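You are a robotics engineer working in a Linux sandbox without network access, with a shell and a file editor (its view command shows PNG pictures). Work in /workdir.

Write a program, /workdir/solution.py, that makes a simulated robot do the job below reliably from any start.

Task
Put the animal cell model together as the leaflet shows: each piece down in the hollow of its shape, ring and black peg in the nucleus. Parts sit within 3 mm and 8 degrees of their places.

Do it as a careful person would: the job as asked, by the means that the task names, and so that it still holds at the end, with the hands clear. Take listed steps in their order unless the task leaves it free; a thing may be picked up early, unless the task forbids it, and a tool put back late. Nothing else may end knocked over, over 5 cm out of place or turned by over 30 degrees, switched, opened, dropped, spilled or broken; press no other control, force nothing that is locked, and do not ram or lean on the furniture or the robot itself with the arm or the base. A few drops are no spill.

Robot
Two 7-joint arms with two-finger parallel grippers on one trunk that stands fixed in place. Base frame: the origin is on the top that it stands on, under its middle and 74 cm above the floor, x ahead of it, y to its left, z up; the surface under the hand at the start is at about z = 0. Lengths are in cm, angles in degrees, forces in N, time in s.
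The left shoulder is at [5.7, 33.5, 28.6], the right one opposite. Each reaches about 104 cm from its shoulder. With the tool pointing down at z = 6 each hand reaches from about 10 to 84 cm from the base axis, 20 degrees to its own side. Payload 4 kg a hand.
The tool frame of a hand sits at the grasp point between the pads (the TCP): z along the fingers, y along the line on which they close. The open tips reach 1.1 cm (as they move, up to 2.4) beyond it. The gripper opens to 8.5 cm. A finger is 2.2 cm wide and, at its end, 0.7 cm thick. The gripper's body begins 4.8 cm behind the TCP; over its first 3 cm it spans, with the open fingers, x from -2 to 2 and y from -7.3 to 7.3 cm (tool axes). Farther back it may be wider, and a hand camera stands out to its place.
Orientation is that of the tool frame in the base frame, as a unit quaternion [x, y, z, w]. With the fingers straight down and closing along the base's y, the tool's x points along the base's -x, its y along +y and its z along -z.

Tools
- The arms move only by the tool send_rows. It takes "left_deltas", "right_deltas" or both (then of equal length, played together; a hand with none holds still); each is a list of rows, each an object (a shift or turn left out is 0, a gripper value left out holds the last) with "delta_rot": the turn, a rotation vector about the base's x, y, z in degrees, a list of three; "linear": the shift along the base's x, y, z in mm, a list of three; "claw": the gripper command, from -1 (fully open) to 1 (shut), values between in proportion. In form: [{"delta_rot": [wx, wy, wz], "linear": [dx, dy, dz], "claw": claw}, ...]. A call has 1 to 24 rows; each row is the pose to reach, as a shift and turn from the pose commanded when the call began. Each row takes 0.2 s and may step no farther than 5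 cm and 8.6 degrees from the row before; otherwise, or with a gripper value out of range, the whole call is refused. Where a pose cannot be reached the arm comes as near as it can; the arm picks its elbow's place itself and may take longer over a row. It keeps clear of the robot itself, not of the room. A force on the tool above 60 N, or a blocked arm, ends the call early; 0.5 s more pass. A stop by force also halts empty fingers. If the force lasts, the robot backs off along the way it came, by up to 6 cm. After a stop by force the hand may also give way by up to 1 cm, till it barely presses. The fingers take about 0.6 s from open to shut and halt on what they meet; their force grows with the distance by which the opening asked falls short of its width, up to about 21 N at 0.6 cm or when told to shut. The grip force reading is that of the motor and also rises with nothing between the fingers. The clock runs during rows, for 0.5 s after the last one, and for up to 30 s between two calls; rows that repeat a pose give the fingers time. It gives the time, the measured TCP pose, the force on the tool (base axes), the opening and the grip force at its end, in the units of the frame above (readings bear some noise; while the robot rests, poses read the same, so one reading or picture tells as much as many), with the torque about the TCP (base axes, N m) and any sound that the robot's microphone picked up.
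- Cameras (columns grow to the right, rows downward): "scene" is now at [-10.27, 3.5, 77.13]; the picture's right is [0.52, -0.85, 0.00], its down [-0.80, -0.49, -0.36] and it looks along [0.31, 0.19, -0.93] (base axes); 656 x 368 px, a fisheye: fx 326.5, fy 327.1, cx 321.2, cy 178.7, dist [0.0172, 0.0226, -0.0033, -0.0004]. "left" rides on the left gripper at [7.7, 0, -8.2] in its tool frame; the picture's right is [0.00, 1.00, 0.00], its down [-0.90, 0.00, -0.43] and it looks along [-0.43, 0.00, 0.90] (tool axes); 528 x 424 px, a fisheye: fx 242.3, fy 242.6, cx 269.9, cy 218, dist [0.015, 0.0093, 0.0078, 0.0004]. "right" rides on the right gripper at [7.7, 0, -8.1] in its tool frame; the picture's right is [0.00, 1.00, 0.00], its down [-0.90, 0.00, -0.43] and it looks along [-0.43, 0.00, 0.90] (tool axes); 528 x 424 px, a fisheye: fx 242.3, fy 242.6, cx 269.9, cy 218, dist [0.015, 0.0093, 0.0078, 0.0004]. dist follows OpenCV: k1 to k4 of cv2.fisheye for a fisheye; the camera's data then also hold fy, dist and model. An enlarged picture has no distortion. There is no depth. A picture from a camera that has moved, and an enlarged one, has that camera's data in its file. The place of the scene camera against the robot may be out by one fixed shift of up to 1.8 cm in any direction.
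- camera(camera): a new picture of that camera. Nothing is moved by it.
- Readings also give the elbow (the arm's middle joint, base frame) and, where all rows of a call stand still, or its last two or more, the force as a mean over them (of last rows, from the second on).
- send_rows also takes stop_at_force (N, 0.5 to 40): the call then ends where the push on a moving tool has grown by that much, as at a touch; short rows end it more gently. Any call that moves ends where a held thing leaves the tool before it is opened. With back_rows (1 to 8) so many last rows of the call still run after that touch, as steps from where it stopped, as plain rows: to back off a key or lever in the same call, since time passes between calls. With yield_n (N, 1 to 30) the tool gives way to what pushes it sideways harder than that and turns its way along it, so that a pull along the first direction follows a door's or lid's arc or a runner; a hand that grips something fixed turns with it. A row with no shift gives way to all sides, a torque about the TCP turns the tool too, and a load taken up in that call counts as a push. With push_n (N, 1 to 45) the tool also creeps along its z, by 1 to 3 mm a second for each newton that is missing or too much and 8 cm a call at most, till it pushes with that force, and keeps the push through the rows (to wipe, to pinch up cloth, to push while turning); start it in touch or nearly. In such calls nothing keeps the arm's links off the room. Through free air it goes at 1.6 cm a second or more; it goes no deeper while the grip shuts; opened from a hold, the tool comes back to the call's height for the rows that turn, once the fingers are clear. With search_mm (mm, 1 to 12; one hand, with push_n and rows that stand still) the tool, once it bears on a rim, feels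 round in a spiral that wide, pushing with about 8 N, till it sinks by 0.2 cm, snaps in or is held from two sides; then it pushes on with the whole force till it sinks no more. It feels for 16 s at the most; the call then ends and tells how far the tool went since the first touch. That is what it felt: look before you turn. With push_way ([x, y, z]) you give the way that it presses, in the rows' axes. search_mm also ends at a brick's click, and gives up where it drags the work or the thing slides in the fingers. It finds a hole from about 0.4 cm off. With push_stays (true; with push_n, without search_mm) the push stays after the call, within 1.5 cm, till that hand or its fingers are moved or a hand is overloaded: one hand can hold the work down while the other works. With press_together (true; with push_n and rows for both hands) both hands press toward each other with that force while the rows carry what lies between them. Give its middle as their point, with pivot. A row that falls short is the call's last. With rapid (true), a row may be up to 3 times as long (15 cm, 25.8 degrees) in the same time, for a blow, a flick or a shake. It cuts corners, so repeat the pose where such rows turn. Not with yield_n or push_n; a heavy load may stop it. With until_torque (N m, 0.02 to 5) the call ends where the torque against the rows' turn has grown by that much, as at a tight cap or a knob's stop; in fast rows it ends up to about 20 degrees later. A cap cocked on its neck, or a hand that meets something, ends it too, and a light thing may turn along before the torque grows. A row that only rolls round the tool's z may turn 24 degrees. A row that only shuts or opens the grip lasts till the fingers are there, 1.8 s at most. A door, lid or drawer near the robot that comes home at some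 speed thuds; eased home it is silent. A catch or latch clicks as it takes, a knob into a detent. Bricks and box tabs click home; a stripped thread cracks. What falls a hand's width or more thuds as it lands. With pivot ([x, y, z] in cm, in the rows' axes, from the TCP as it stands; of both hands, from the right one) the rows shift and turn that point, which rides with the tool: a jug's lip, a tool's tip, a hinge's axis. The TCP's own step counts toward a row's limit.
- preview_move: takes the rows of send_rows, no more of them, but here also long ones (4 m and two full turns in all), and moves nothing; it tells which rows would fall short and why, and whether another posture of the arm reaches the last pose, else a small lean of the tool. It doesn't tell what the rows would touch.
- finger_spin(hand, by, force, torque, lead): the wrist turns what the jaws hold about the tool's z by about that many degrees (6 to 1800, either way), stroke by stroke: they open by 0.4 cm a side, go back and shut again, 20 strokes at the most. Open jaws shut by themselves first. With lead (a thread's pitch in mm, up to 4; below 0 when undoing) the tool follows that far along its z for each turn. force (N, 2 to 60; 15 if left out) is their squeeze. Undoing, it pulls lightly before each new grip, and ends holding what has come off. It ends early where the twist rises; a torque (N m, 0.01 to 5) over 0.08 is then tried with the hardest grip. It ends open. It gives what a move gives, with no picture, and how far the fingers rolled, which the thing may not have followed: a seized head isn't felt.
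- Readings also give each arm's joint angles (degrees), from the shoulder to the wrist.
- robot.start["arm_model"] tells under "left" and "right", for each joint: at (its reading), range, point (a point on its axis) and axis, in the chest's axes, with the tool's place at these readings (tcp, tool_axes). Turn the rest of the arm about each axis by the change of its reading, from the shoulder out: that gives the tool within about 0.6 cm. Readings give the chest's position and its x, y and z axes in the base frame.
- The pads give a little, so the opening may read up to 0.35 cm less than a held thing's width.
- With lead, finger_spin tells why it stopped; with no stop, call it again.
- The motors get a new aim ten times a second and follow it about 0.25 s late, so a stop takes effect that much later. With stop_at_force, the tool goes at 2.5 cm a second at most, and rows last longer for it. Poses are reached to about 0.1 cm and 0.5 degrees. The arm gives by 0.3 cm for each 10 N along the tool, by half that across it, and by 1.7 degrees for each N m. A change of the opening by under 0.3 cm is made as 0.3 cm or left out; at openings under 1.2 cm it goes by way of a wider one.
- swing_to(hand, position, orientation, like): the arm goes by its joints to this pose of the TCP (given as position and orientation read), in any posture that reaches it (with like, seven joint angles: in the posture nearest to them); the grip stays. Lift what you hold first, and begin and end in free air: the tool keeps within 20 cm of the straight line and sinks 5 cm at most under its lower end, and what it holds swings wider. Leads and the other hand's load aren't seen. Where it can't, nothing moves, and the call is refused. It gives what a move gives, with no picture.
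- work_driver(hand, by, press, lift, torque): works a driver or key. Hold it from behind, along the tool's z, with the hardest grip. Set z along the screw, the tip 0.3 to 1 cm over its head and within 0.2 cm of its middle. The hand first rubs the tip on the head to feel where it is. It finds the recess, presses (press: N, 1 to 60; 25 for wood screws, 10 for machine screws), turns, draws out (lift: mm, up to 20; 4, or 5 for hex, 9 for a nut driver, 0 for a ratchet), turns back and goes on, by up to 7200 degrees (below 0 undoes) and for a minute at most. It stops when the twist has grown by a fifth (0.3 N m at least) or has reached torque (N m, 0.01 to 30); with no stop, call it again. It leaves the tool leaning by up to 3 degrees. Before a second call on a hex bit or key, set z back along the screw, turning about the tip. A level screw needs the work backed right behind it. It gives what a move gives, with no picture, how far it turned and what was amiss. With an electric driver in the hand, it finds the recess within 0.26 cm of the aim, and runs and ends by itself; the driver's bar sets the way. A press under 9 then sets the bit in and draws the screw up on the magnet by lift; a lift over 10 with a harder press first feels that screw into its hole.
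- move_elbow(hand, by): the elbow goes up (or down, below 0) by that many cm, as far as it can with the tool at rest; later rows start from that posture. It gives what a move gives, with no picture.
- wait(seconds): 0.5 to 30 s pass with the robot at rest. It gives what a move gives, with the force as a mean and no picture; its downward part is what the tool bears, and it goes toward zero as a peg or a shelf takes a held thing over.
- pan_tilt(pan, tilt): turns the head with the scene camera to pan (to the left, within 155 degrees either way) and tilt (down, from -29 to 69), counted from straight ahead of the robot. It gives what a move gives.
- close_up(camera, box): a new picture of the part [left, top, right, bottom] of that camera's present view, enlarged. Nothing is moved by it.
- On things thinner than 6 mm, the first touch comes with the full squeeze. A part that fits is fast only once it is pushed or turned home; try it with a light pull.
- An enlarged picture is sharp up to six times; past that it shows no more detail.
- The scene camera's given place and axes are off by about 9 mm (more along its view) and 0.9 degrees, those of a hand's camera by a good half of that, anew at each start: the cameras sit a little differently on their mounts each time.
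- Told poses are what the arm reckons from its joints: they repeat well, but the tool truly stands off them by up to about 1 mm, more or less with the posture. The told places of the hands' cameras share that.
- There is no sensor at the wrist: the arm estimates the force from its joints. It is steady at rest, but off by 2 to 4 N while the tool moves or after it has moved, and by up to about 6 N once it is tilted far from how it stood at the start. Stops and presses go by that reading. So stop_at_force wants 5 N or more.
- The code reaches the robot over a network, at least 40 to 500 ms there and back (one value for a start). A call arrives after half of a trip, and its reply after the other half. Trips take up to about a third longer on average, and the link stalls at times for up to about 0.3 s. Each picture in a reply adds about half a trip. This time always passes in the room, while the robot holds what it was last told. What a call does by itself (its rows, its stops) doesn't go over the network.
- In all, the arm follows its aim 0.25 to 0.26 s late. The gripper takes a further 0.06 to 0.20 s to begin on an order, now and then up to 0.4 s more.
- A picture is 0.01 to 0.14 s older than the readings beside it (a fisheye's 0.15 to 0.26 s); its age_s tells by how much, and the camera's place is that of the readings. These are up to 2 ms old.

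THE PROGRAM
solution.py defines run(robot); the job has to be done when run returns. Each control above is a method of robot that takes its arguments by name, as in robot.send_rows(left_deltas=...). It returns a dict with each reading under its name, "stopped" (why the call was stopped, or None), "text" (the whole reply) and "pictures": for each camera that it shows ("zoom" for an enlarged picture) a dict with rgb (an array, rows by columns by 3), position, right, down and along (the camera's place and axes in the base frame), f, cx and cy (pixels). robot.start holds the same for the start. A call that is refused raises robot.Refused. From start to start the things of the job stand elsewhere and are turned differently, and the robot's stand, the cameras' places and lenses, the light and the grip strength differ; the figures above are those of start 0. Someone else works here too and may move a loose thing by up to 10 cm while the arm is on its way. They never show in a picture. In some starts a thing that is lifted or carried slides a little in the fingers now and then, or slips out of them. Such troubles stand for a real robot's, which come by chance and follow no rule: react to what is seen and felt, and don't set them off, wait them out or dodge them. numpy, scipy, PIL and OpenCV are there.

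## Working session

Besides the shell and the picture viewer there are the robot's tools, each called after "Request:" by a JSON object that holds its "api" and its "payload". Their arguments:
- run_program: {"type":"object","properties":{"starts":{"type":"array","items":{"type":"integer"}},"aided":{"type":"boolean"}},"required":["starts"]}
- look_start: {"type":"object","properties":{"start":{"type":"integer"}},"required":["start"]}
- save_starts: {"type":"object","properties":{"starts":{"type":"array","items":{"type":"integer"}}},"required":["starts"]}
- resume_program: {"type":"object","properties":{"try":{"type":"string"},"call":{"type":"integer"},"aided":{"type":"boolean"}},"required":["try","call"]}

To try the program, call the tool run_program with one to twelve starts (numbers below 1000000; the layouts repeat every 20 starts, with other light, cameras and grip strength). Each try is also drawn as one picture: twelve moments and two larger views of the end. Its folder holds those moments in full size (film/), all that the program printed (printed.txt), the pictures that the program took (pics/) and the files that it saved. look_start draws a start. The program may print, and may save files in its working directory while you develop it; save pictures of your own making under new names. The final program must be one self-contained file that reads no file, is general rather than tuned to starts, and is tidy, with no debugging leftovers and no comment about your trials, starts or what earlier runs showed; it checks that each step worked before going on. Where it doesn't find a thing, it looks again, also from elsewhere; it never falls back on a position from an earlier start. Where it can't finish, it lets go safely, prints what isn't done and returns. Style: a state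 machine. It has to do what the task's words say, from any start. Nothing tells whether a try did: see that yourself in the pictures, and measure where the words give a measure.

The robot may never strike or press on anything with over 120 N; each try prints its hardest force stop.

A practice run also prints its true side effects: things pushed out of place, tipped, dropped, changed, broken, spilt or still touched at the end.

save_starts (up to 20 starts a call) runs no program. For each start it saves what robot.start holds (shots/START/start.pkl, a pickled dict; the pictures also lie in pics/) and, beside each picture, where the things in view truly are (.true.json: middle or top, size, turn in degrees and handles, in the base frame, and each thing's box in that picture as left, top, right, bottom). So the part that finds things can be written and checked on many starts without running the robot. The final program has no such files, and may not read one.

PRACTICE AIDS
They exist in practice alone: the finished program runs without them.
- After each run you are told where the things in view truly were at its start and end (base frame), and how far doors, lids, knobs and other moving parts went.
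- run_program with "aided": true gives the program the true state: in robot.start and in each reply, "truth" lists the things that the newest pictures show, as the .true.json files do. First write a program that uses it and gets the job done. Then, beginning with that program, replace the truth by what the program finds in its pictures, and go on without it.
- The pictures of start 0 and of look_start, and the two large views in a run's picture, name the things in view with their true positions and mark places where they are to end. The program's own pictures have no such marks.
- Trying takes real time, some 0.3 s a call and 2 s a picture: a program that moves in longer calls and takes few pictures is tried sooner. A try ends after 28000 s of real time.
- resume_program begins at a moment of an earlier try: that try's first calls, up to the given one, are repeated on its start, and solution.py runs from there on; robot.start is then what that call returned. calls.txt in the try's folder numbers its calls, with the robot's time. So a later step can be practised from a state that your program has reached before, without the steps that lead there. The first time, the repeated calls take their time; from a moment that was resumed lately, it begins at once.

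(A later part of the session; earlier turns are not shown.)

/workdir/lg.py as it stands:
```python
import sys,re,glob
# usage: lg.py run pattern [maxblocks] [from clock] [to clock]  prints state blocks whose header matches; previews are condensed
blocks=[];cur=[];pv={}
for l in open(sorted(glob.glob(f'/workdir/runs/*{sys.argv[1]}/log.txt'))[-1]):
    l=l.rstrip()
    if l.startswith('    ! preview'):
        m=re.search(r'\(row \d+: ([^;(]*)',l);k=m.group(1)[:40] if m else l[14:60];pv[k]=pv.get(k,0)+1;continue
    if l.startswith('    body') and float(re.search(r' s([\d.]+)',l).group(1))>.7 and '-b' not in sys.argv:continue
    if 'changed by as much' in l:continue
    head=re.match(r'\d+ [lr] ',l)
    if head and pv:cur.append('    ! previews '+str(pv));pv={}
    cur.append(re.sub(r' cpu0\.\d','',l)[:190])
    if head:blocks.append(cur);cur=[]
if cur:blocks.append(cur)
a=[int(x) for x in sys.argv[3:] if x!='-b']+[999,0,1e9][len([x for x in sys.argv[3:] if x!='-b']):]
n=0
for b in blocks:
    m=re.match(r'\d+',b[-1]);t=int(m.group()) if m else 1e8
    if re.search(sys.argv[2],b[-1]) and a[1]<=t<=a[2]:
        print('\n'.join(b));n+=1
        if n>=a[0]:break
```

```bash
cd /workdir && cat src/f_scene.py src/d_pieces.py
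```

```text
# ---------------------------------------------------------------------------------------------
# What is known of the table
# ---------------------------------------------------------------------------------------------

@dataclass(frozen=True)
class Slot:
    """The place of one piece in the model."""
    kind: Kind
    index: int

    @property
    def sunk(self):
        """How deep the piece stands in it."""
        return self.kind.host.solid.bore[1] if self.kind.host else Body.TOP - Body.FLOOR

    @property
    def pose(self):
        """The piece's pose in the body's frame."""
        if self.kind.host:
            host, solid = Slot(self.kind.host, 0), self.kind.host.solid
            return shifted(host.pose, (0, 0, solid.height / 2 - self.sunk + self.kind.solid.height / 2))
        x, y, yaw = self.kind.hollows[self.index]
        return flat_pose(x, y, Body.FLOOR + self.kind.solid.height / 2, yaw)


SLOTS = [Slot(kind, index) for kind in LEAFLET_ORDER for index in range(kind.count)]


class Ground:
    """A map of the table: where the boards lie, and how high the loose pieces stand."""
    CELL, CORNER, SHAPE = 0.25, np.array([-4.0, -76.0]), (640, 330)
    LEVELS = (1.0, 1.7, 2.4, 3.1, 3.7)
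    TABLE, BOARD, PIECE, OWN = 1, 2, 3, 4

    def __init__(self):
        self.places = np.dstack(np.meshgrid(*(np.arange(n) for n in self.SHAPE[::-1]))) * self.CELL + self.CORNER
        self.surface = np.zeros(self.SHAPE, np.uint8)
        self.tops = np.zeros(self.SHAPE, np.float32)
        self.seen = np.zeros(self.SHAPE, bool)
        self.floor = self.height = np.full(self.SHAPE, BOARD_TOP, np.float32)

    def labels(self, view, masked, own):
        """For each pixel what it shows, or 0; and the same for the bare ground alone."""
        hue, saturation, _ = view.hsv
        pieces = np.max([patch_mask(view, kind) for kind in LEAFLET_ORDER], 0)
        bare = np.select([(view.greenness > 0.075) & (hue > 70) & (hue < 180),
                          (view.greenness < 0.055) & (saturation < 0.2)], [self.TABLE, self.BOARD]).astype(np.uint8)
        bare = cv2.medianBlur(bare, 5)
        labels = np.where(pieces, self.PIECE, bare).astype(np.uint8)
        if own:
            labels[view.grown(view.cover(*own), 0.25) > 0] = self.OWN
        free = view.open_area & (masked == 0)
        return labels * free, bare * (free & (view.grown((labels > self.BOARD).astype(np.uint8), 0.4) == 0))

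    def update(self, views, masks, own=None):
        """Takes in what the views show together. own: the solid and pose of a piece that is left out."""
        def read(view, image, z):
            pixels = view.project(np.dstack([self.places, np.full(self.SHAPE, z)]).astype(np.float32))
            return cv2.remap(image, pixels.astype(np.float32), None, cv2.INTER_NEAREST)

        labels, bare = zip(*(self.labels(view, masked, own) for view, masked in zip(views, masks)))
        for view, image in zip(views, bare):
            surface = read(view, image, BOARD_TOP / 2)
            self.surface = np.where(surface > 0, surface, self.surface)
        for level in self.LEVELS:
            shown = np.array([read(view, image, level) for view, image in zip(views, labels)])
            empty = ((shown == self.TABLE) | (shown == self.BOARD)).any(0)
            if level == self.LEVELS[0]:
                standing = (shown == self.PIECE).any(0)
                self.tops[shown.any(0)] = 0
                self.seen |= shown.any(0)
            standing &= ~empty
            self.tops[standing] = level + 0.4
        self.tops *= ndimage.binary_opening(self.tops > 0, np.ones((2, 2)))
        grey = cv2.morphologyEx((self.surface == self.BOARD).astype(np.uint8), cv2.MORPH_OPEN, disc(5))
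        boards = np.zeros(self.SHAPE, np.uint8)
        for contour in cv2.findContours(grey, cv2.RETR_EXTERNAL, cv2.CHAIN_APPROX_SIMPLE)[0]:
            if cv2.contourArea(contour) * self.CELL ** 2 > 60:
                cv2.fillConvexPoly(boards, cv2.boxPoints(cv2.minAreaRect(contour)).round().astype(np.int32), 1)
        self.floor = cv2.medianBlur(boards & (self.surface != self.TABLE), 5).astype(np.float32) * BOARD_TOP
        self.height = cv2.dilate(np.maximum(self.floor, self.tops), np.ones((3, 3), np.uint8))

    def cells(self, points):
        index = ((points[..., :2] - self.CORNER) / self.CELL + 0.5).astype(int)
        return np.clip(index[..., 1], 0, self.SHAPE[0] - 1), np.clip(index[..., 0], 0, self.SHAPE[1] - 1)

    def distance(self, points):
        return points[..., 2] - self.height[self.cells(points)]


@dataclass(eq=False)
class Sighting:
    """Where a loose piece seems to be, and how likely that is."""
    kind: Kind
    point: np.ndarray
    weight: float


class Scene:
    """The body, the leaflet, the seated and the loose pieces, and the robot's own stand."""
    ABOVE_PIECES = 7.8

    def __init__(self, shoulders):
        self.body = self.leaflet = None
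        self.seated = {}
        self.sightings = []
        self.ground = Ground()
        self.posts = [(0, 0, 6.5, 100)] + [(x, y, 5.5, z + 7) for x, y, z in shoulders]

    @property
    def travel_level(self):
        return self.ABOVE_PIECES if self.leaflet is not None else Leaflet.HEIGHT + 1

    def vacant(self, kind):
        return [slot for slot in SLOTS if slot.kind is kind and slot not in self.seated]

    def solids(self, apart_from=None):
        """The body and the seated pieces, as (solid, pose)."""
        return [(BODY, self.body)] + [(slot.kind.solid, self.body @ pose)
                                      for slot, pose in self.seated.items() if slot != apart_from]

    def from_fixtures(self, points):
        """The room that points have from the leaflet and from the robot's posts."""
        room = np.min([np.maximum(np.hypot(points[..., 0] - x, points[..., 1] - y) - radius, points[..., 2] - top)
                       for x, y, radius, top in self.posts], 0)
        if self.leaflet is None:
            return room
        margin = np.minimum(points[..., 2] / 12, 1.5)
        return np.minimum(room, Leaflet.distance(apply(inverse(self.leaflet), points)) - margin)

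    def headroom(self, points):
        """The room that points have in travel, where they stay above all pieces."""
        return np.minimum(points[..., 2] - self.travel_level + 0.1, self.from_fixtures(points))

    def clearance(self, points):
        """The room that points have down among the pieces."""
        room = np.minimum(self.ground.distance(points), self.from_fixtures(points))
        low = points[:, 2] < 8.5
        for solid, pose in self.solids():
            near = low & (np.linalg.norm(points - pose[:3, 3], axis=1) < solid.radius + 1)
            if near.any():
                distance = solid.distance(apply(inverse(pose), points[near])) - (0 if solid is BODY else 0.05)
                room[near] = np.minimum(room[near], distance)
        return room

    def body_cover(self, view):
        rim = BODY.plate.middles + (Body.RIM + 0.15) * BODY.plate.normals
        return view.hull_of(apply(self.body, np.vstack([at_height(rim, 0), at_height(rim, Body.TOP)])))

    def fixtures_cover(self, view):
        """The pixels that show the leaflet or the robot's posts."""
        across, up = np.meshgrid(np.linspace(-21.3, 21.3, 12), np.linspace(0, 31, 9))
        area = view.hull_of(apply(self.leaflet, Leaflet.on_face(across.ravel(), up.ravel())))
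        for x, y, radius, top in self.posts:
            area |= view.hull_of(np.vstack([at_height(oval(radius - 1, radius - 1, 16) + (x, y), z)
                                            for z in np.linspace(0, min(top, 50), 10)]))
        return area

    def seated_covers(self, view):
        """For each seated piece in the view, its kind and the pixels that show it."""
        places = [(slot.kind, self.body @ pose) for slot, pose in self.seated.items()]
        return [(kind, view.grown(view.cover(kind.solid, place), 0.25)) for kind, place in places
                if view.shows(place[None, :3, 3], -kind.solid.radius * view.middle_scale)[0]]

    def blobs(self, view, kinds):
        """The blobs of loose pieces of these kinds."""
        fixtures, seated, blobs = self.fixtures_cover(view), self.seated_covers(view), []
        inside = view.hull_of(apply(self.body, at_height(BODY.plate.middles - 0.3 * BODY.plate.normals, Body.TOP)))
        wall = self.body_cover(view) & ~inside & (view.hsv[1] < 0.72)
        for kind in kinds:
            masks = [fixtures] + [area for other, area in seated if other is kind or kind is VACUOLE]
            masks += [wall] * (kind in (CENTROSOME, MITOCHONDRION))
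            blobs += blobs_in(view, kind, np.max(masks, 0))
        return blobs

    def map_ground(self, views, own=None):
        masks = [np.max([self.fixtures_cover(view), self.body_cover(view)]
                        + [area for _, area in self.seated_covers(view)], 0) for view in views]
        self.ground.update(views, masks, own)

    def notice(self, view):
        """Notes the loose pieces that a view shows."""
        for blob in self.blobs(view, [kind for kind in LEAFLET_ORDER if self.vacant(kind)]):
            point = view.on_level(blob.middle, 2.0)
            if BODY.plate.distance(apply(inverse(self.body), point)) < 0:
                point = view.on_level(blob.middle, Body.TOP + 1)
            self.remember(blob.kind, point, blob.weight)

    def remember(self, kind, point, weight):
        for known in self.sightings:
            if known.kind is kind and np.linalg.norm(known.point[:2] - point[:2]) < 2.0:
                known.point = (known.weight * known.point + weight * point) / (known.weight + weight)
                known.weight += weight
                return
        self.sightings.append(Sighting(kind, point, weight))

    def forget(self, kind, pose):
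        """Drops the sightings that belong to a piece at this pose."""
        def belongs(sighting):
            gap = kind.solid.distance(apply(inverse(pose), np.r_[sighting.point[:2], pose[2, 3]]))
            return gap < (2.0 if sighting.kind is kind else 0.3)

        self.sightings = [sighting for sighting in self.sightings if not belongs(sighting)]

    def is_in(self, slot, pose):
        """Whether a piece at this pose sits in this slot."""
        place = self.body @ slot.pose
        offset = pose[:3, 3] - place[:3, 3]
        return bool(np.linalg.norm(offset[:2]) < (0.36 if slot.kind.host else 0.28) and abs(offset[2]) < 0.3
                    and turn_between(slot.kind, pose, place) < 7.5)

    def seat(self, slot, pose):
        local = inverse(self.body) @ pose
        self.seated[slot] = shifted(slot.pose, np.r_[np.clip(local[:2, 3] - slot.pose[:2, 3], -0.2, 0.2), 0])
        self.forget(slot.kind, pose)

    def allows(self, solid, pose):
        """Whether a piece can be at this pose without standing in the table, the body or a seated piece."""
        points = apply(pose, solid.surface)
        depths = [other.distance(apply(inverse(place), points)).min() for other, place in self.solids()]
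        return min(depths + [points[:, 2].min()]) > -0.55

    def fit_body(self, views, solids=()):
        """Fits the body afresh to views from near."""
        return refine_body(views, self.body, self.solids()[1:] + list(solids), (0.6, 0.35, 0.2, 0.1),
                           (0.5, 0.5, 0.1, 0.001, 0.001, 1))

    def free_spots(self, radius):
        """Points on flat, bare ground with this much room round them, and how much more they have."""
        ground = self.ground
        places = np.dstack([ground.places, np.full(ground.SHAPE, 0.5)])
        taken = (ground.tops > 0) | ~ground.seen | (self.from_fixtures(places) < 3)
        taken |= BODY.plate.distance(apply(inverse(self.body), places)) < 1
        room = ndimage.distance_transform_edt(~taken) * ground.CELL - radius
        edge = cv2.morphologyEx(ground.floor, cv2.MORPH_GRADIENT, disc(3)) > 0
        good = (room > 1.5) & (ndimage.distance_transform_edt(~edge) * ground.CELL > radius + 0.8)
        good[np.arange(ground.SHAPE[0]) % 6 > 0] = good[:, np.arange(ground.SHAPE[1]) % 6 > 0] = False
        return at_height(ground.places[good], ground.floor[good]), room[good]


# ---------------------------------------------------------------------------------------------
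# Finding the pieces
# ---------------------------------------------------------------------------------------------

@dataclass(eq=False)
class Blob:
    """A patch in a view that has the colour and about the size of a kind of piece.

    whole: neither the hand nor the picture's border cuts it. weight: how much it looks like the piece.
    """
    kind: Kind
    view: View
    contour: np.ndarray
    whole: bool
    weight: float = 1.0

    @property
    def middle(self):
        return (self.contour.min(0) + self.contour.max(0)) / 2

    def misses(self, point):
        """How far from a point the line of sight to the blob passes."""
        return float(np.linalg.norm(np.cross(self.view.rays(self.middle), point - self.view.eye)))


def patch_mask(view, kind):
    """The pixels of a kind's colour, with its marks filled in and thin things left out."""
    if kind not in view.patches:
        mask = (view.likeness(kind) > 0.5).astype(np.uint8)
        mask = cv2.morphologyEx(mask, cv2.MORPH_CLOSE, disc((0.3 if kind.marked else 0.08) * view.middle_scale))
        if kind.marked:
            cv2.fillPoly(mask, [contour for contour in cv2.findContours(mask, cv2.RETR_EXTERNAL, cv2.CHAIN_APPROX_SIMPLE)[0]
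                                if cv2.contourArea(contour) < 60 * view.middle_scale ** 2], 1)
        view.patches[kind] = view.thick(mask, 0.35)
    return view.patches[kind]


def credibility(view, kind, area):
    """How far an area of a kind's colour can be trusted not to be the floor, a hollow or another piece's shade."""
    hue, saturation, value = view.hsv
    inside, around = area > 0, (view.grown(area, 0.8) > area) & view.open_area
    if not around.any():
        return 0.0
    trust = ramp(np.mean((hue[around] < 50) & (saturation[around] > 0.4) & ~view.cream[around]), 0.8, 0.2)
    if kind is MITOCHONDRION:
        trust *= ramp(np.percentile(saturation[inside], 80), 0.52, 0.64)
    elif kind is VACUOLE:
        trust *= ramp(np.percentile(saturation[inside], 80), 0.15, 0.08)
    elif kind is RING:
        trust *= ramp(np.percentile(value[inside], 80) / np.median(value), 0.6, 0.85)
    elif kind is PEG:
        trust *= 0.2 + 0.8 * ramp(np.mean((view.greenness[around] < -0.04) & (hue[around] > 240)), 0.4, 0.15)
    return trust * view.likeness(kind)[inside].mean()


def blobs_in(view, kind, masked):
    """The blobs of a kind in a view, apart from the masked pixels."""
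    mask = view.thick(patch_mask(view, kind) & ~masked, 0.35)
    solid, blobs = kind.solid, []
    face = cv2.contourArea(solid.outline.points.astype(np.float32))
    inner = cv2.erode(view.open_area.astype(np.uint8), disc(5), borderValue=0)
    for contour in cv2.findContours(mask, cv2.RETR_EXTERNAL, cv2.CHAIN_APPROX_NONE)[0]:
        blob = Blob(kind, view, contour[:, 0].astype(float), inner[contour[:, 0, 1], contour[:, 0, 0]].all())
        point = view.on_level(blob.middle, 2.5)
        facing = unit(point - view.eye) @ view.pose[:3, 2]
        area = cv2.contourArea(contour) * facing / view.scale(point) ** 2
        length = max(cv2.minAreaRect(contour)[1]) * facing / view.scale(point)
        least = min(face, 2 * solid.height)
        if 0.4 * least < area < 1.4 * face + 2.5 * solid.radius * solid.height and length < 2.6 * solid.radius:
            filled = cv2.fillPoly(np.zeros_like(mask), [contour], 1)
            width = 2 * cv2.distanceTransform(filled, cv2.DIST_L2, 3).max() / view.scale(point)
            size = min(area / face, 1) * ramp(width / solid.thickness, 0.5, 0.85)
            blob.weight = credibility(view, kind, filled) * size * (1 if blob.whole else 0.4) + 0.01
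            blobs.append(blob)
    return blobs


def meeting_point(blobs):
    """The point nearest to the lines of sight to these blobs, and how far they pass from it."""
    rays = [blob.view.rays(blob.middle) for blob in blobs]
    across = [np.eye(3) - np.outer(ray, ray) for ray in rays]
    level = 0.002 * np.outer(Z_AXIS, Z_AXIS)
    point = np.linalg.solve(sum(across) + level, sum(a @ blob.view.eye for a, blob in zip(across, blobs)) + level @ (0, 0, 2))
    return point, max(np.linalg.norm(a @ (point - blob.view.eye)) for a, blob in zip(across, blobs))


@lru_cache(maxsize=None)
def postures(kind):
    """Orientations all round, and for each its sort: 0 upright, 1 upside down, 2 on a side, 3 askew."""
    span = 360 / kind.symmetry if kind.symmetry else 1
    ups, sorts = [Z_AXIS, -Z_AXIS], [0, 1]
    for up in kind.solid.rests[np.degrees(np.arctan2(*kind.solid.rests[:, 1::-1].T)) % 360 < span]:
        if all(angle_between(up, other) > 12 for other in ups):
            ups.append(up)
            sorts.append(2)
    for lean in range(15, 180, 15):
        for bearing in np.linspace(0, span, int(span * np.sin(np.radians(lean)) / 20) + 1, endpoint=False):
            ups.append(turn(Z_AXIS, bearing) @ turn(Y_AXIS, lean) @ Z_AXIS)
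            sorts.append(3)
    yaws = np.array([turn(Z_AXIS, yaw) for yaw in range(0, 360, 12)])
    return np.vstack([yaws @ shortest_turn(up, Z_AXIS) for up in ups]), np.repeat(sorts, len(yaws))


def likely_poses(blobs):
    """Rough poses whose silhouettes reach as far in each direction as the blobs do."""
    kind, ways = blobs[0].kind, oval(1, 1, 20)
    centre = meeting_point(blobs)[0]
    turns, sorts = postures(kind)
    hull = kind.solid.hull[::len(kind.solid.hull) // 130 + 1].astype(np.float32)
    points = hull @ turns.transpose(0, 2, 1).astype(np.float32) + centre
    misses, motions = [], []
    for blob in blobs:
        view, scale = blob.view, blob.view.scale(centre)
        reach = (view.project(points).astype(np.float32) @ ways.T.astype(np.float32)).max(1)
        misses.append(((blob.contour @ ways.T).max(0) - reach) / scale)
        motions.append(image_motion(view, np.tile(centre, (len(ways), 1)), ways, centre)[:, :3] / scale)
    misses, motion = np.hstack(misses), np.vstack(motions)
    shifts = np.linalg.solve(motion.T @ motion + 0.05 * np.eye(3), motion.T @ misses.T).T
    cost = np.abs(misses - shifts @ motion.T).mean(1)
    chosen = []
    for sort, count in ((0, 3), (1, 3), (2, 4), (3, 5)):
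        order = np.flatnonzero((sorts == sort) & (cost < 1.6 * cost.min() + (0.25 if sort == 0 else 0.05)))
        picked = []
        for k in order[np.argsort(cost[order])][:120]:
            pose = make_pose(turns[k], centre + shifts[k])
            if len(picked) < count and all(turn_between(kind, pose, other) > 25 for other in chosen + picked):
                picked.append(pose)
        chosen += picked
    return chosen


def turn_between(kind, a, b):
    """The angle between two poses of a piece, apart from the turns under which it stays the same."""
    if not kind.symmetry:
        angle = angle_between(a[:3, 2], b[:3, 2])
        return min(angle, 180 - angle) if kind.reversible else angle
    relative = a[:3, :3].T @ b[:3, :3]
    spins = np.arange(kind.symmetry) * 2 * np.pi / kind.symmetry
    trace = (relative[0, 0] + relative[1, 1]) * np.cos(spins) + (relative[1, 0] - relative[0, 1]) * np.sin(spins)
    return float(np.degrees(np.arccos(np.clip((trace.max() + relative[2, 2] - 1) / 2, -1, 1))))


def piece_edges(view, kind, pose, reach, solids):
    """How far (cm) the edges found lie from those of the piece at this pose, their motion and strength.

    Also tells which of them are silhouette.
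    """
    solid = kind.solid
    index, outer = solid.edges_from(apply(inverse(pose), view.eye), creases=reach < 0.1)
    points = apply(pose, solid.points[index])
    seen = view.shows(points, 4, 0.15)
    seen[seen] = ~hidden(view, points[seen], solids)
    index, outer, points = index[seen], outer[seen], points[seen]
    if not len(index):
        return np.zeros(0), np.zeros((0, 6)), np.zeros(0), np.zeros(0, bool)
    pixels, scale = view.project(points), view.scale(pose[:3, 3])
    normals = unit(view.project(points + 0.01 * solid.tangents[index] @ pose[:3, :3].T) - pixels)[:, ::-1] * (1, -1)
    outward = view.project(points + 0.01 * (solid.face_a + solid.face_b)[index] @ pose[:3, :3].T) - pixels
    normals *= np.where((normals * outward).sum(1) < 0, -1, 1)[:, None]
    span = int(reach * scale) + 2
    change = np.gradient(profiles(view.logarithm, pixels, normals, span + 4), axis=1)[:, 4:-4]
    change = np.linalg.norm(change - change.mean(2, keepdims=True) * np.where(outer, 0.6, 0)[:, None, None], axis=2)
    likeness = profiles(view.likeness(kind), pixels, normals, span + 4)
    drop = np.clip(likeness[:, :-8] - likeness[:, 8:], 0, 1)
    strength = change * np.where(outer[:, None], (0.25 + 0.75 * drop) * (1 - 0.8 * likeness[:, 8:]), 0.5)
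    nearness = np.exp(-0.5 * (np.arange(-span, span + 1) / span) ** 2)
    rough = (strength * nearness).argmax(1)
    peak = peak_of(change, np.abs(np.arange(2 * span + 1) - rough[:, None]) <= 1)
    weight = np.minimum(strength[np.arange(len(rough)), rough] / 0.012, 1) * (np.abs(rough - span) < span)
    return (peak - span) / scale, image_motion(view, points, normals, pose[:3, 3]) / scale, weight, outer


def refine_piece(views, kind, pose, solids=(), reaches=(0.4, 0.25, 0.15, 0.08, 0.06), expected=None,
                 axes=np.eye(3), leeway=(3, 3, 3, 40, 40, 40)):
    """Fits a piece to its edges. leeway: how far it may be from the expected pose, in cm and degrees about axes."""
    expected = pose if expected is None else expected
    frame, stiffness = np.kron(np.eye(2), axes), stiffness_of(leeway)
    for reach in reaches:
        offsets, motion, weights, outer = (np.concatenate(part) for part in
                                           zip(*(piece_edges(view, kind, pose, reach, solids) for view in views)))
        step = frame @ robust_step(motion @ frame, offsets, max(reach, 0.07), stiffness,
                                   difference(expected, pose) @ frame, weights * np.where(outer, 1, 0.4))
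        pose = nudged(pose, step)
    if outer.sum() < 8:
        return Fit(pose, 0.0, 0)
    agreement = weights * np.exp(-((offsets - motion @ step) / 0.05) ** 2)
    return Fit(pose, float(np.average(agreement, weights=np.where(outer, 1, 0.25))), int(outer.sum()))


def refine_held(view, kind, pose, solids):
    """Fits a piece in the fingers, where it may have slid or swivelled."""
    tool = view.tool
    refine = partial(refine_piece, [view], kind, solids=solids, axes=tool[:3, :3])
    fit = refine(pose, reaches=(0.2, 0.12, 0.08, 0.06), leeway=(0.1, 0.1, 0.1, 1, 4, 1.5))
    if fit.quality > 0.75:
        return fit
    pads = tool @ make_pose(position=(0, 0, Gripper.reach(view.opening) - Gripper.PAD_HALF_WIDTH))
    starts = [shifted(pads @ make_pose(turn(Y_AXIS, swivel)) @ inverse(pads) @ pose, (0, 0, -slide))
              for swivel in (0, -12, 12, -26, 26) for slide in (-0.4, 0, 0.4, 0.9)]
    others = [refine(start, reaches=(0.3, 0.2, 0.12, 0.08, 0.06), leeway=(0.4, 0.1, 0.4, 1, 10, 1.5)) for start in starts]
    return max([fit] + others, key=lambda other: other.quality + 0.06 * (other is fit)
               - 0.06 * np.linalg.norm(other.pose[:3, 3] - pose[:3, 3]))


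def shows_top(views, kind, pose, solids=()):
    """Whether the marks agree that the piece's top is where the pose has it; None if no end is in view."""
    outline, votes = kind.solid.outline, []
    face = (np.argwhere(outline.table[::2, ::2] < -0.3)[:, ::-1] * 2 * Outline.CELL + outline.origin)
    face = face[::len(face) // 500 + 1]
    for view in views:
        facing = unit(view.eye - pose[:3, 3]) @ pose[:3, 2]
        points = apply(pose, at_height(face, np.sign(facing) * kind.solid.height / 2))
        points = points[view.shows(points) & ~hidden(view, points, solids)]
        if abs(facing) > 0.35 and len(points) > 0.7 * len(face):
            palest, usual = np.percentile(sample(np.ascontiguousarray(view.hsv[1]), view.project(points)), (1.5, 85))
            votes.append(abs(facing) * (1 if (palest < 0.62 * usual) == (facing > 0) else -1))
    return sum(votes) > 0 if votes else None


def fit_piece(blobs, solids=()):
    """The best fit of the piece that these blobs show, in whatever way it lies."""
    kind, views = blobs[0].kind, [blob.view for blob in blobs]
    rough = [refine_piece(views, kind, pose, solids, (0.45, 0.3, 0.2, 0.12)) for pose in likely_poses(blobs)]
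    best, best_score = None, -np.inf
    for fit in rough:
        if fit.quality < 0.6 * max(other.quality for other in rough):
            continue
        fit = refine_piece(views, kind, fit.pose, solids, (0.15, 0.08, 0.06))
        score = fit.quality + 0.04 * (lean_of(fit.pose) < 25)
        for blob in blobs:
            beyond = cv2.distanceTransform(1 - blob.view.cover(kind.solid, fit.pose), cv2.DIST_L2, 3)
            score -= 0.5 * np.mean(sample(beyond, blob.contour) > 0.15 * blob.view.middle_scale) / len(blobs)
        if kind.marked:
            score += {True: 0.1, None: 0, False: -0.15}[shows_top(views, kind, fit.pose, solids)]
        if score > best_score:
            best, best_score = fit, score
    if kind.reversible and best.pose[2, 2] < 0:
        best.pose = best.pose @ make_pose(turn(X_AXIS, 180))
    if lean_of(best.pose) < 9:
        upright = make_pose(shortest_turn(best.pose[:3, 2], Z_AXIS) @ best.pose[:3, :3], best.pose[:3, 3])
        fit = refine_piece(views, kind, upright, solids, (0.15, 0.08, 0.06), leeway=(3, 3, 3, 0.1, 0.1, 40))
        if fit.quality > best.quality - 0.05:
            return fit
    return best
```

```bash
cd /workdir && ls runs | tail -12 && for s in 0 1 5 6 8 9 11 13 16 18; do f=$(ls -d runs/010*_${s}/ 2>/dev/null | tail -1); echo $f; done; ls runs/$(ls runs | tail -1)
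```

```text
009_start3
009_start4
010_start0
010_start1
010_start11
010_start13
010_start16
010_start18
010_start5
010_start6
010_start8
010_start9










calls.txt
film
film.png
log.txt
pics
printed.txt
rec.pkl
solution.py
```

```bash
cd /workdir && cat rec.py && cat t_plan.py | head -60 && head -40 tab.txt
```

```text
from data import *
import glob
def rec(run):
    R=pickle.load(open(sorted(glob.glob(f'runs/*{run}/rec.pkl'))[-1],'rb'));return R
def view(r):
    return View(dict(r['picture'],rgb=cv2.imdecode(r['png'],1)),Camera(*r['camera']),r['tool'],r['opening'])
KN={k.name:k for k in LEAFLET_ORDER}
def scene(r):
    sc=Scene([(6,33,28.6),(6,-33,28.6)]);sc.body,sc.leaflet=r['body'],r['leaflet'];sc.seated={Slot(KN[n],i):p for (n,i),p in r['seated'].items()};return sc
def show(items,cols=4,size=380,fn='v/a.png',like=False):
    ims=[];lab=[]
    for run,ns in items:
        R=rec(run)
        for n in ns:
            v=view(R[n]);ims.append(v.rgb);lab.append(f"{run[-4:]} {n} {R[n]['state']}")
            if like:ims.append((v.likeness(KN[R[n]['kind']])*255).astype(np.uint8));lab.append('')
    mont(ims,cols,fn,(size,size),lab)
from data import *
from multiprocessing import Pool
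import sys
class L:pass
def one(s):
    D=load(s);V=D['V'];out=[]
    l=L();l.start=pickle.load(open('shots/0/start.pkl','rb'));l.readings=dict(l.start);arms={k:Arm(l,k) for k in('left','right')}
    sc=Scene([a.shoulder for a in arms.values()]);sc.body=D['corr']['left'][1];sc.leaflet,q=search_leaflet([V['first']])
    for k,v in V.items():
        if k.startswith(('survey','tile')):sc.map_ground([v])
    Arm.accepts=lambda self,rows:True
    P=sorted(pairs(D),key=lambda p:LEAFLET_ORDER.index(KINDS[p[1]['name']]))
    for name,t,vs,side in P:
        k=KINDS[t['name']];arm=arms[side]
        bl=[min(sc.blobs(v,[k]),key=lambda b:b.misses(np.array(t['centre'])),default=None) for v in vs[:2]]
        if None in bl or len(bl)<2:out.append(f'{s} {k.name} noblob');continue
        f=fit_piece(bl,sc.solids());pose=levelled(k,f.pose);sc.map_ground(vs[:2],(k.solid,pose))
        T=vs[1].tool;j=np.r_[arm.HOME[:6],0];H=arm.chain(j)[0];w=None
        for r in (0,-1.5,1.5):
            j=np.r_[arm.HOME[:6],r];w=w or arm.route(sc,arm.chain(j)[0],j,T)
        if not w: out.append('noway');continue
        l.readings.update({side+'_position':T[:3,3],side+'_orientation':Rotation.from_matrix(T[:3,:3]).as_quat(),side+'_joint angles':np.degrees(w[1])})
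        t0=time.time();p=plan_for_slot(sc,arm,k,pose);how=''
        if not p:p=plan_for_spot(sc,arm,k,pose);how='SPOT'
        if not p:out.append(f'{s} {k.name} {pose[:3,3].round(1)} lean {lean_of(pose):.0f} NOPLAN {time.time()-t0:.1f}');continue
        tl=lambda T:round(np.degrees(np.arcsin(T[2,0])));pk,pl=pose@p.hold.tool,p.goal.pose@p.hold.tool
        depth=k.solid.height/2-apply(p.hold.tool,[0,0,Gripper.reach(p.hold.width)])[2]
        odd=how or abs(tl(pl))>11 or k is ROUGH or p.opening-p.hold.width<1.5 or p.release-p.hold.width<1 or depth<1.05 and k not in(RING,PEG) or time.time()-t0>1.5 or f.quality<.6
        if odd:out.append(f'{s} {k.name[:6]} {how} q{f.quality:.2f} {pose[:2,3].round()} lean {lean_of(pose):.0f} tilt {tl(pk)}/{tl(pl)} w{p.hold.width:.1f} +{p.opening-p.hold.width:.1f}/{p.release-p.hold.width:.1f} d{depth:.2f} c{p.cost:.1f} t{time.time()-t0:.1f} {p.goal.pose[:2,3].round() if how else ""}')
        slot=p.goal.slot or sc.vacant(k)[0];sc.seated[slot]=slot.pose
    return '\n'.join(out)
for r in Pool(2).map(one,[int(a) for a in sys.argv[1:]] or list(RUNS)):print(r)
== start 0 16
  cell model body      [25.6, 6.4, 1.7]     [30.0, 21.6, 3.3]  yaw  -168 tilt   0 z [0.0, 3.3] 
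  chromatin ring       [19.7, 27.1, 1.4]    [4.0, 4.0, 1.9]    yaw   145 tilt  14 z [-0.2, 3.0] 
  golgi body           [43.9, -29.5, 1.9]   [5.8, 3.3, 2.6]    yaw  -120 tilt   0 z [0.6, 3.2] 
  model centrosome     [41.7, -38.5, 1.3]   [3.0, 2.6, 2.6]    yaw    41 tilt  90 z [0.0, 2.6] 
  model lysosome       [30.5, -23.5, 1.9]   [2.1, 2.1, 2.6]    yaw   -90 tilt   0 z [0.6, 3.2] 
  model lysosome       [41.6, 38.6, 1.9]    [2.1, 2.1, 2.6]    yaw   100 tilt   0 z [0.6, 3.2] 
  model mitochondrion  [22.2, -21.4, 1.9]   [4.5, 2.1, 2.6]    yaw   -16 tilt   0 z [0.6, 3.2] 
  model mitochondrion  [26.1, 31.3, 1.9]    [4.5, 2.1, 2.6]    yaw   -89 tilt   0 z [0.6, 3.2] 
  model mitochondrion  [46.2, -15.6, 1.9]   [4.5, 2.1, 2.6]    yaw   -78 tilt   0 z [0.6, 3.2] 
  model nucleolus      [48.3, 31.9, 2.2]    [1.6, 1.6, 3.2]    yaw     0 tilt   0 z [0.6, 3.8] 
  model nucleus        [29.7, 44.6, 1.8]    [5.6, 5.6, 2.4]    yaw   115 tilt   0 z [0.6, 3.0] 
  model peroxisome     [50.8, -30.5, 1.3]   [2.5, 2.2, 2.6]    yaw     9 tilt   0 z [0.0, 2.6] 
  model vacuole        [20.2, 49.7, 1.6]    [3.8, 2.5, 2.6]    yaw   118 tilt  16 z [-0.2, 3.4] 
  parts board          [35.0, -23.5, 0.3]   [24.0, 29.0, 0.6]  yaw   -90 tilt   0 z [0.0, 0.6] 
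  rough reticulum      [41.4, 46.4, 1.9]    [11.4, 4.6, 2.6]   yaw   -28 tilt   0 z [0.6, 3.2] 
  smooth reticulum     [35.2, -27.6, 1.9]   [5.1, 3.9, 2.6]    yaw    87 tilt   0 z [0.6, 3.2] 
== start 1 16
  cell model body      [28.7, 7.5, 1.7]     [30.0, 21.6, 3.3]  yaw    27 tilt   0 z [0.0, 3.3] 
  chromatin ring       [23.1, 32.7, 1.6]    [4.0, 4.0, 1.9]    yaw    46 tilt   0 z [0.6, 2.5] 
  golgi body           [43.4, -33.4, 1.9]   [5.8, 3.3, 2.6]    yaw  -123 tilt   0 z [0.6, 3.2] 
  leaflet              [62.5, 7.0, 13.3]    [42.0, 19.3, 26.5] yaw   -90 tilt   0 z [0.0, 26.5] 
  model centrosome     [22.1, -31.0, 1.9]   [3.0, 2.6, 2.6]    yaw  -114 tilt   0 z [0.6, 3.2] 
  model lysosome       [23.0, 43.8, 1.9]    [2.1, 2.1, 2.6]    yaw   123 tilt   0 z [0.6, 3.2] 
  model lysosome       [50.6, -33.5, 1.3]   [2.1, 2.1, 2.6]    yaw   -44 tilt   0 z [0.0, 2.6] 
  model mitochondrion  [18.2, -13.8, 1.1]   [4.5, 2.1, 2.6]    yaw   -71 tilt  90 z [0.0, 2.1] 
  model mitochondrion  [43.2, 38.6, 1.9]    [4.5, 2.1, 2.6]    yaw   155 tilt   0 z [0.6, 3.2] 
  model mitochondrion  [45.2, -23.5, 1.9]   [4.5, 2.1, 2.6]    yaw   -33 tilt   0 z [0.6, 3.2] 
  model nucleolus      [29.8, 33.3, 2.2]    [1.6, 1.6, 3.2]    yaw   -71 tilt   0 z [0.6, 3.8] 
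  model nucleus        [36.0, 45.9, 1.8]    [5.6, 5.6, 2.4]    yaw     4 tilt   0 z [0.6, 3.0] 
  model peroxisome     [31.0, -33.1, 1.9]   [2.5, 2.2, 2.6]    yaw  -178 tilt   0 z [0.6, 3.2] 
  model vacuole        [21.9, 49.4, 1.9]    [3.8, 2.5, 2.6]    yaw   154 tilt   0 z [0.6, 3.2] 
  rough reticulum      [47.8, 49.2, 1.9]    [11.4, 4.6, 2.6]   yaw   -33 tilt   0 z [0.6, 3.2] 
  smooth reticulum     [33.9, -25.7, 1.9]   [5.1, 3.9, 2.6]    yaw   132 tilt   0 z [0.6, 3.2] 
== start 2 16
  cell model body      [35.0, 7.0, 1.7]     [30.0, 21.6, 3.3]  yaw   -90 tilt   0 z [0.0, 3.3] 
  chromatin ring       [36.9, 31.4, 1.6]    [4.0, 4.0, 1.9]    yaw  -155 tilt   0 z [0.6, 2.5] 
  golgi body           [45.4, -33.2, 1.9]   [5.8, 3.3, 2.6]    yaw    51 tilt   0 z [0.6, 3.2] 
  model centrosome     [21.2, -13.6, 1.9]   [3.0, 2.6, 2.6]    yaw    65 tilt   0 z [0.6, 3.2] 
  model lysosome       [28.7, 37.4, 1.9]    [2.1, 2.1, 2.6]    yaw    39 tilt   0 z [0.6, 3.2] 
```

```bash
cd /workdir && grep -a "preview" runs/010_start9/log.txt | cut -c1-220 | head -12; for s in 0 1 5 6 8 9 11 13 16 18; do echo $s $(grep -ac "! preview" runs/010_start$s/log.txt) $(grep -a "! preview" runs/010_start$s/log.txt | grep -ac "joint"); done; python3 lg.py 010_start18 'rough' 40 | cut -c1-150 | head -120
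```

```text
    ! preview left hand would fall short: row 18, 19, 20, 21, 22, 23, 24 (row 18: joint 6, 7 at its end (1 is at the shoulder); short by 0.9 cm and 87.0 degrees; another posture of the arm reaches the last pose)
    ! preview left hand would fall short: row 17, 18, 19, 20, 21, 22, 23, 24 (row 17: joint 6, 7 at its end (1 is at the shoulder); short by 0.9 cm and 85.0 degrees; another posture of the arm reaches the last pose
    ! preview left hand would fall short: row 13, 14, 15, 16, 17 (row 13: joint 6, 7 at its end (1 is at the shoulder); short by 0.2 cm and 20.0 degrees; another posture of the arm reaches the last pose)
    ! preview left hand would fall short: row 19, 20, 21, 22, 23, 24 (row 19: joint 6, 7 at its end (1 is at the shoulder); short by 0.5 cm and 100.0 degrees; another posture of the arm reaches the last pose)
    ! preview left hand would fall short: row 13, 17, 18, 19 (row 13: joint 6, 7 at its end (1 is at the shoulder); short by 0.1 cm and 11.0 degrees; another posture of the arm reaches the last pose)
    ! preview left hand would fall short: row 19, 20, 21, 22, 23, 24 (row 19: joint 6, 7 at its end (1 is at the shoulder); short by 0.9 cm and 82.0 degrees; another posture of the arm reaches the last pose)
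    ! preview left hand would fall short: row 20, 21, 22, 23, 24 (row 20: joint 6, 7 at its end (1 is at the shoulder); short by 0.8 cm and 88.0 degrees; another posture of the arm reaches the last pose)
    ! preview left hand would fall short: row 18, 19, 20, 21, 22, 23, 24 (row 18: joint 6, 7 at its end (1 is at the shoulder); short by 0.8 cm and 90.0 degrees; another posture of the arm reaches the last pose)
    ! preview left hand would fall short: row 14, 15, 16 (row 14: joint 6, 7 at its end (1 is at the shoulder); short by 0.5 cm and 32.0 degrees; another posture of the arm reaches the last pose)
    ! preview left hand would fall short: row 19, 20, 21, 22, 23, 24 (row 19: joint 6, 7 at its end (1 is at the shoulder); short by 0.9 cm and 94.0 degrees; another posture of the arm reaches the last pose)
    ! preview left hand would fall short: row 18, 19, 20, 21, 22, 23, 24 (row 18: joint 6, 7 at its end (1 is at the shoulder); short by 0.7 cm and 74.0 degrees; another posture of the arm reaches the last pose)
    ! preview left hand would fall short: row 17, 18, 19, 20, 21, 22, 23, 24 (row 17: joint 6, 7 at its end (1 is at the shoulder); short by 0.8 cm and 84.0 degrees; another posture of the arm reaches the last pose
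0 5 0
1 80 48
5 35 15
6 38 38
8 2 2
9 119 86
11 119 105
13 45 39
16 7 7
18 51 31
276 l rough  choose->INSPECT [40.0, 51.0, 2.0]
    fit [50, 51] q0.81 [42.06, 51.16, 1.96] lean 0
282 l rough  inspect->PLAN cpu1.2
287 r rough  plan->INSPECT
    fit [52, 53] q0.78 [42.11, 51.08, 1.96] lean 0
297 r rough  inspect->PLAN cpu1.2
297 r rough  plan->GRASP SPOT [42.0, -38.0] tilt 40/40 w2.65 +1.7/1.2 c22.7
    refit [54] rough  q0.83 n148 [0.05, -0.02, 0.0] [0.0, 0.0, 0.0]
    feel True [0.02, 0.03, 0.02] F [2.0, 0.2, 0.1] w 4.4
    grip 0 -> 2.49 24.7
    ! send_rows stopped in row 5 (right hand): the held thing left the tool; the commanded pose is now the measured one
308 r rough  grasp->DROPPED
The rough reticulum slipped from the fingers.
    grip 3.09 -> 3.08 0.0
314 r rough  dropped->CHOOSE
321 l rough  choose->INSPECT [40.0, 51.0, 2.0]
    fit [56, 57] q0.74 [42.17, 51.07, 1.97] lean 0
328 l rough  inspect->PLAN cpu1.2
332 r rough  plan->INSPECT
    fit [58, 59] q0.82 [42.23, 50.99, 1.92] lean 0
342 r rough  inspect->PLAN cpu1.4
342 r rough  plan->CHOOSE
351 l rough  choose->INSPECT [40.0, 51.0, 1.0]
    fit [60, 61] q0.80 [42.21, 51.06, 1.96] lean 0
357 l rough  inspect->PLAN cpu1.2
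361 r rough  plan->INSPECT
    fit [62, 63] q0.60 [42.21, 51.12, 2.01] lean 0
372 r rough  inspect->PLAN cpu1.4
372 r rough  plan->CHOOSE
380 l rough  choose->INSPECT [40.0, 51.0, 1.0]
    fit [64, 65] q0.80 [42.24, 51.06, 2.06] lean 0
386 l rough  inspect->PLAN cpu1.2
390 r rough  plan->INSPECT
    fit [66, 67] q0.74 [42.24, 51.01, 2.04] lean 0
400 r rough  inspect->PLAN cpu1.0
400 r rough  plan->CHOOSE
891 l rough  choose->INSPECT [40.0, 51.0, 3.0]
    fit [152, 153] q0.79 [42.2, 51.06, 1.93] lean 0
897 l rough  inspect->PLAN
902 r rough  plan->INSPECT cpu1.0
    ! no view right [40.0, 51.0, 1.0]
910 r rough  inspect->CHOOSE
917 l rough  choose->INSPECT [40.0, 51.0, 2.0]
    fit [155, 156] q0.81 [42.22, 51.08, 1.88] lean 0
922 l rough  inspect->PLAN cpu1.0
926 r rough  plan->INSPECT
    ! no view right [40.0, 52.0, 1.0]
936 r rough  inspect->CHOOSE
944 l rough  choose->INSPECT [41.0, 51.0, 2.0]
    fit [159, 160] q0.84 [42.21, 51.06, 1.91] lean 0
949 l rough  inspect->PLAN cpu1.1
954 r rough  plan->INSPECT
    ! no view right [40.0, 51.0, 1.0]
961 r rough  inspect->CHOOSE
961 r rough  choose->REVIEW
    body [162] [0.06, 0.12, -0.0] 0.3 s0.58 n324
    refit [163] nucleu q0.56 n144 [-0.04, -0.03, 0.0] [0.0, 0.0, -0.0]
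    refit [163] nucleu q0.56 n144 [-0.04, -0.03, 0.0] [0.0, 0.0, -0.0]
    refit [163] chroma q0.67 n108 [-0.02, -0.06, 0.0] [0.0, 0.0, -0.0]
    refit [163] chroma q0.67 n108 [-0.02, -0.06, 0.0] [0.0, 0.0, -0.0]
    refit [163] black  q0.33 n46 [-0.02, -0.03, 0.0] [0.0, 0.0, -0.0]
    refit [163] black  q0.32 n46 [-0.02, -0.03, 0.0] [0.0, 0.0, -0.0]
    refit [164, 165] black  q0.43 n75 [0.07, -0.13, 0.02] [-2.9, -2.3, 0.0]
    refit [164, 165] black  q0.43 n75 [0.06, -0.11, 0.0] [-2.5, -2.1, 0.0]
    refit [163] centro q0.50 n57 [-0.02, 0.05, 0.0] [0.0, -0.0, 5.0]
    refit [163] centro q0.49 n57 [-0.03, 0.06, 0.0] [0.0, -0.0, 5.1]
    refit [166, 167] centro q0.63 n133 [-0.04, 0.03, -0.0] [-1.3, 3.4, -0.1]
    refit [166, 167] centro q0.64 n133 [-0.04, 0.03, -0.0] [-1.3, 3.4, -0.1]
    refit [163] mitoch q0.55 n49 [0.03, -0.05, 0.0] [-0.0, -0.0, 0.9]
    refit [163] mitoch q0.55 n49 [0.03, -0.05, 0.0] [-0.0, -0.0, 1.0]
    refit [163] lysoso q0.79 n42 [0.01, -0.05, -0.0] [0.0, -0.0, 0.0]
    refit [163] lysoso q0.78 n43 [0.01, -0.05, -0.0] [0.0, -0.0, 0.0]
    refit [163] vacuol q0.69 n53 [-0.07, 0.02, 0.0] [-0.0, -0.0, 0.4]
    refit [163] vacuol q0.69 n53 [-0.07, 0.02, 0.0] [-0.0, -0.0, 0.4]
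    refit [168] smooth q0.60 n105 [0.01, 0.06, -0.0] [0.0, -0.0, 0.8]
    refit [168] smooth q0.60 n105 [0.01, 0.06, -0.0] [0.0, -0.0, 0.8]
    refit [168] golgi  q0.54 n75 [-0.07, 0.09, -0.0] [0.0, -0.0, -0.1]
    refit [168] golgi  q0.54 n75 [-0.07, 0.09, -0.0] [0.0, -0.0, -0.1]
    refit [169, 170] golgi  q0.62 n159 [-0.0, 0.08, -0.02] [-1.8, -1.1, -0.4]
    refit [169, 170] golgi  q0.63 n154 [0.07, 0.05, 0.06] [-3.2, -4.9, 0.1]
    refit [168] mitoch q0.63 n50 [-0.02, 0.03, 0.0] [0.0, -0.0, -0.2]
    refit [168] mitoch q0.64 n50 [-0.02, 0.03, 0.0] [0.0, -0.0, -0.2]
    refit [168] mitoch q0.47 n72 [0.03, -0.0, 0.0] [-0.0, 0.0, -0.5]
    refit [168] mitoch q0.40 n72 [0.04, -0.0, 0.0] [-0.0, 0.0, -0.2]
    refit [171, 172] mitoch q0.52 n118 [0.04, -0.14, -0.27] [-2.0, -2.7, 0.9]
    refit [171, 172] mitoch q0.47 n127 [0.02, 0.0, -0.01] [-0.1, 1.1, -0.5]
    refit [168] lysoso q0.70 n38 [-0.1, 0.03, -0.0] [0.0, 0.0, 0.0]
    refit [168] lysoso q0.70 n38 [-0.1, 0.03, -0.0] [0.0, 0.0, 0.0]
    refit [168] peroxi q0.66 n44 [-0.02, 0.07, 0.0] [0.0, -0.0, 0.6]
    refit [168] peroxi q0.66 n44 [-0.02, 0.07, 0.0] [0.0, -0.0, 0.6]
997 r rough  review->CHOOSE cpu2.9
1002 l rough  choose->INSPECT [40.0, 51.0, 2.0]
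    fit [173, 174] q0.79 [42.21, 51.06, 1.88] lean 0
1007 l rough  inspect->PLAN
1014 r rough  plan->INSPECT
    ! no view right [40.0, 51.0, 1.0]
1021 r rough  inspect->CHOOSE
```

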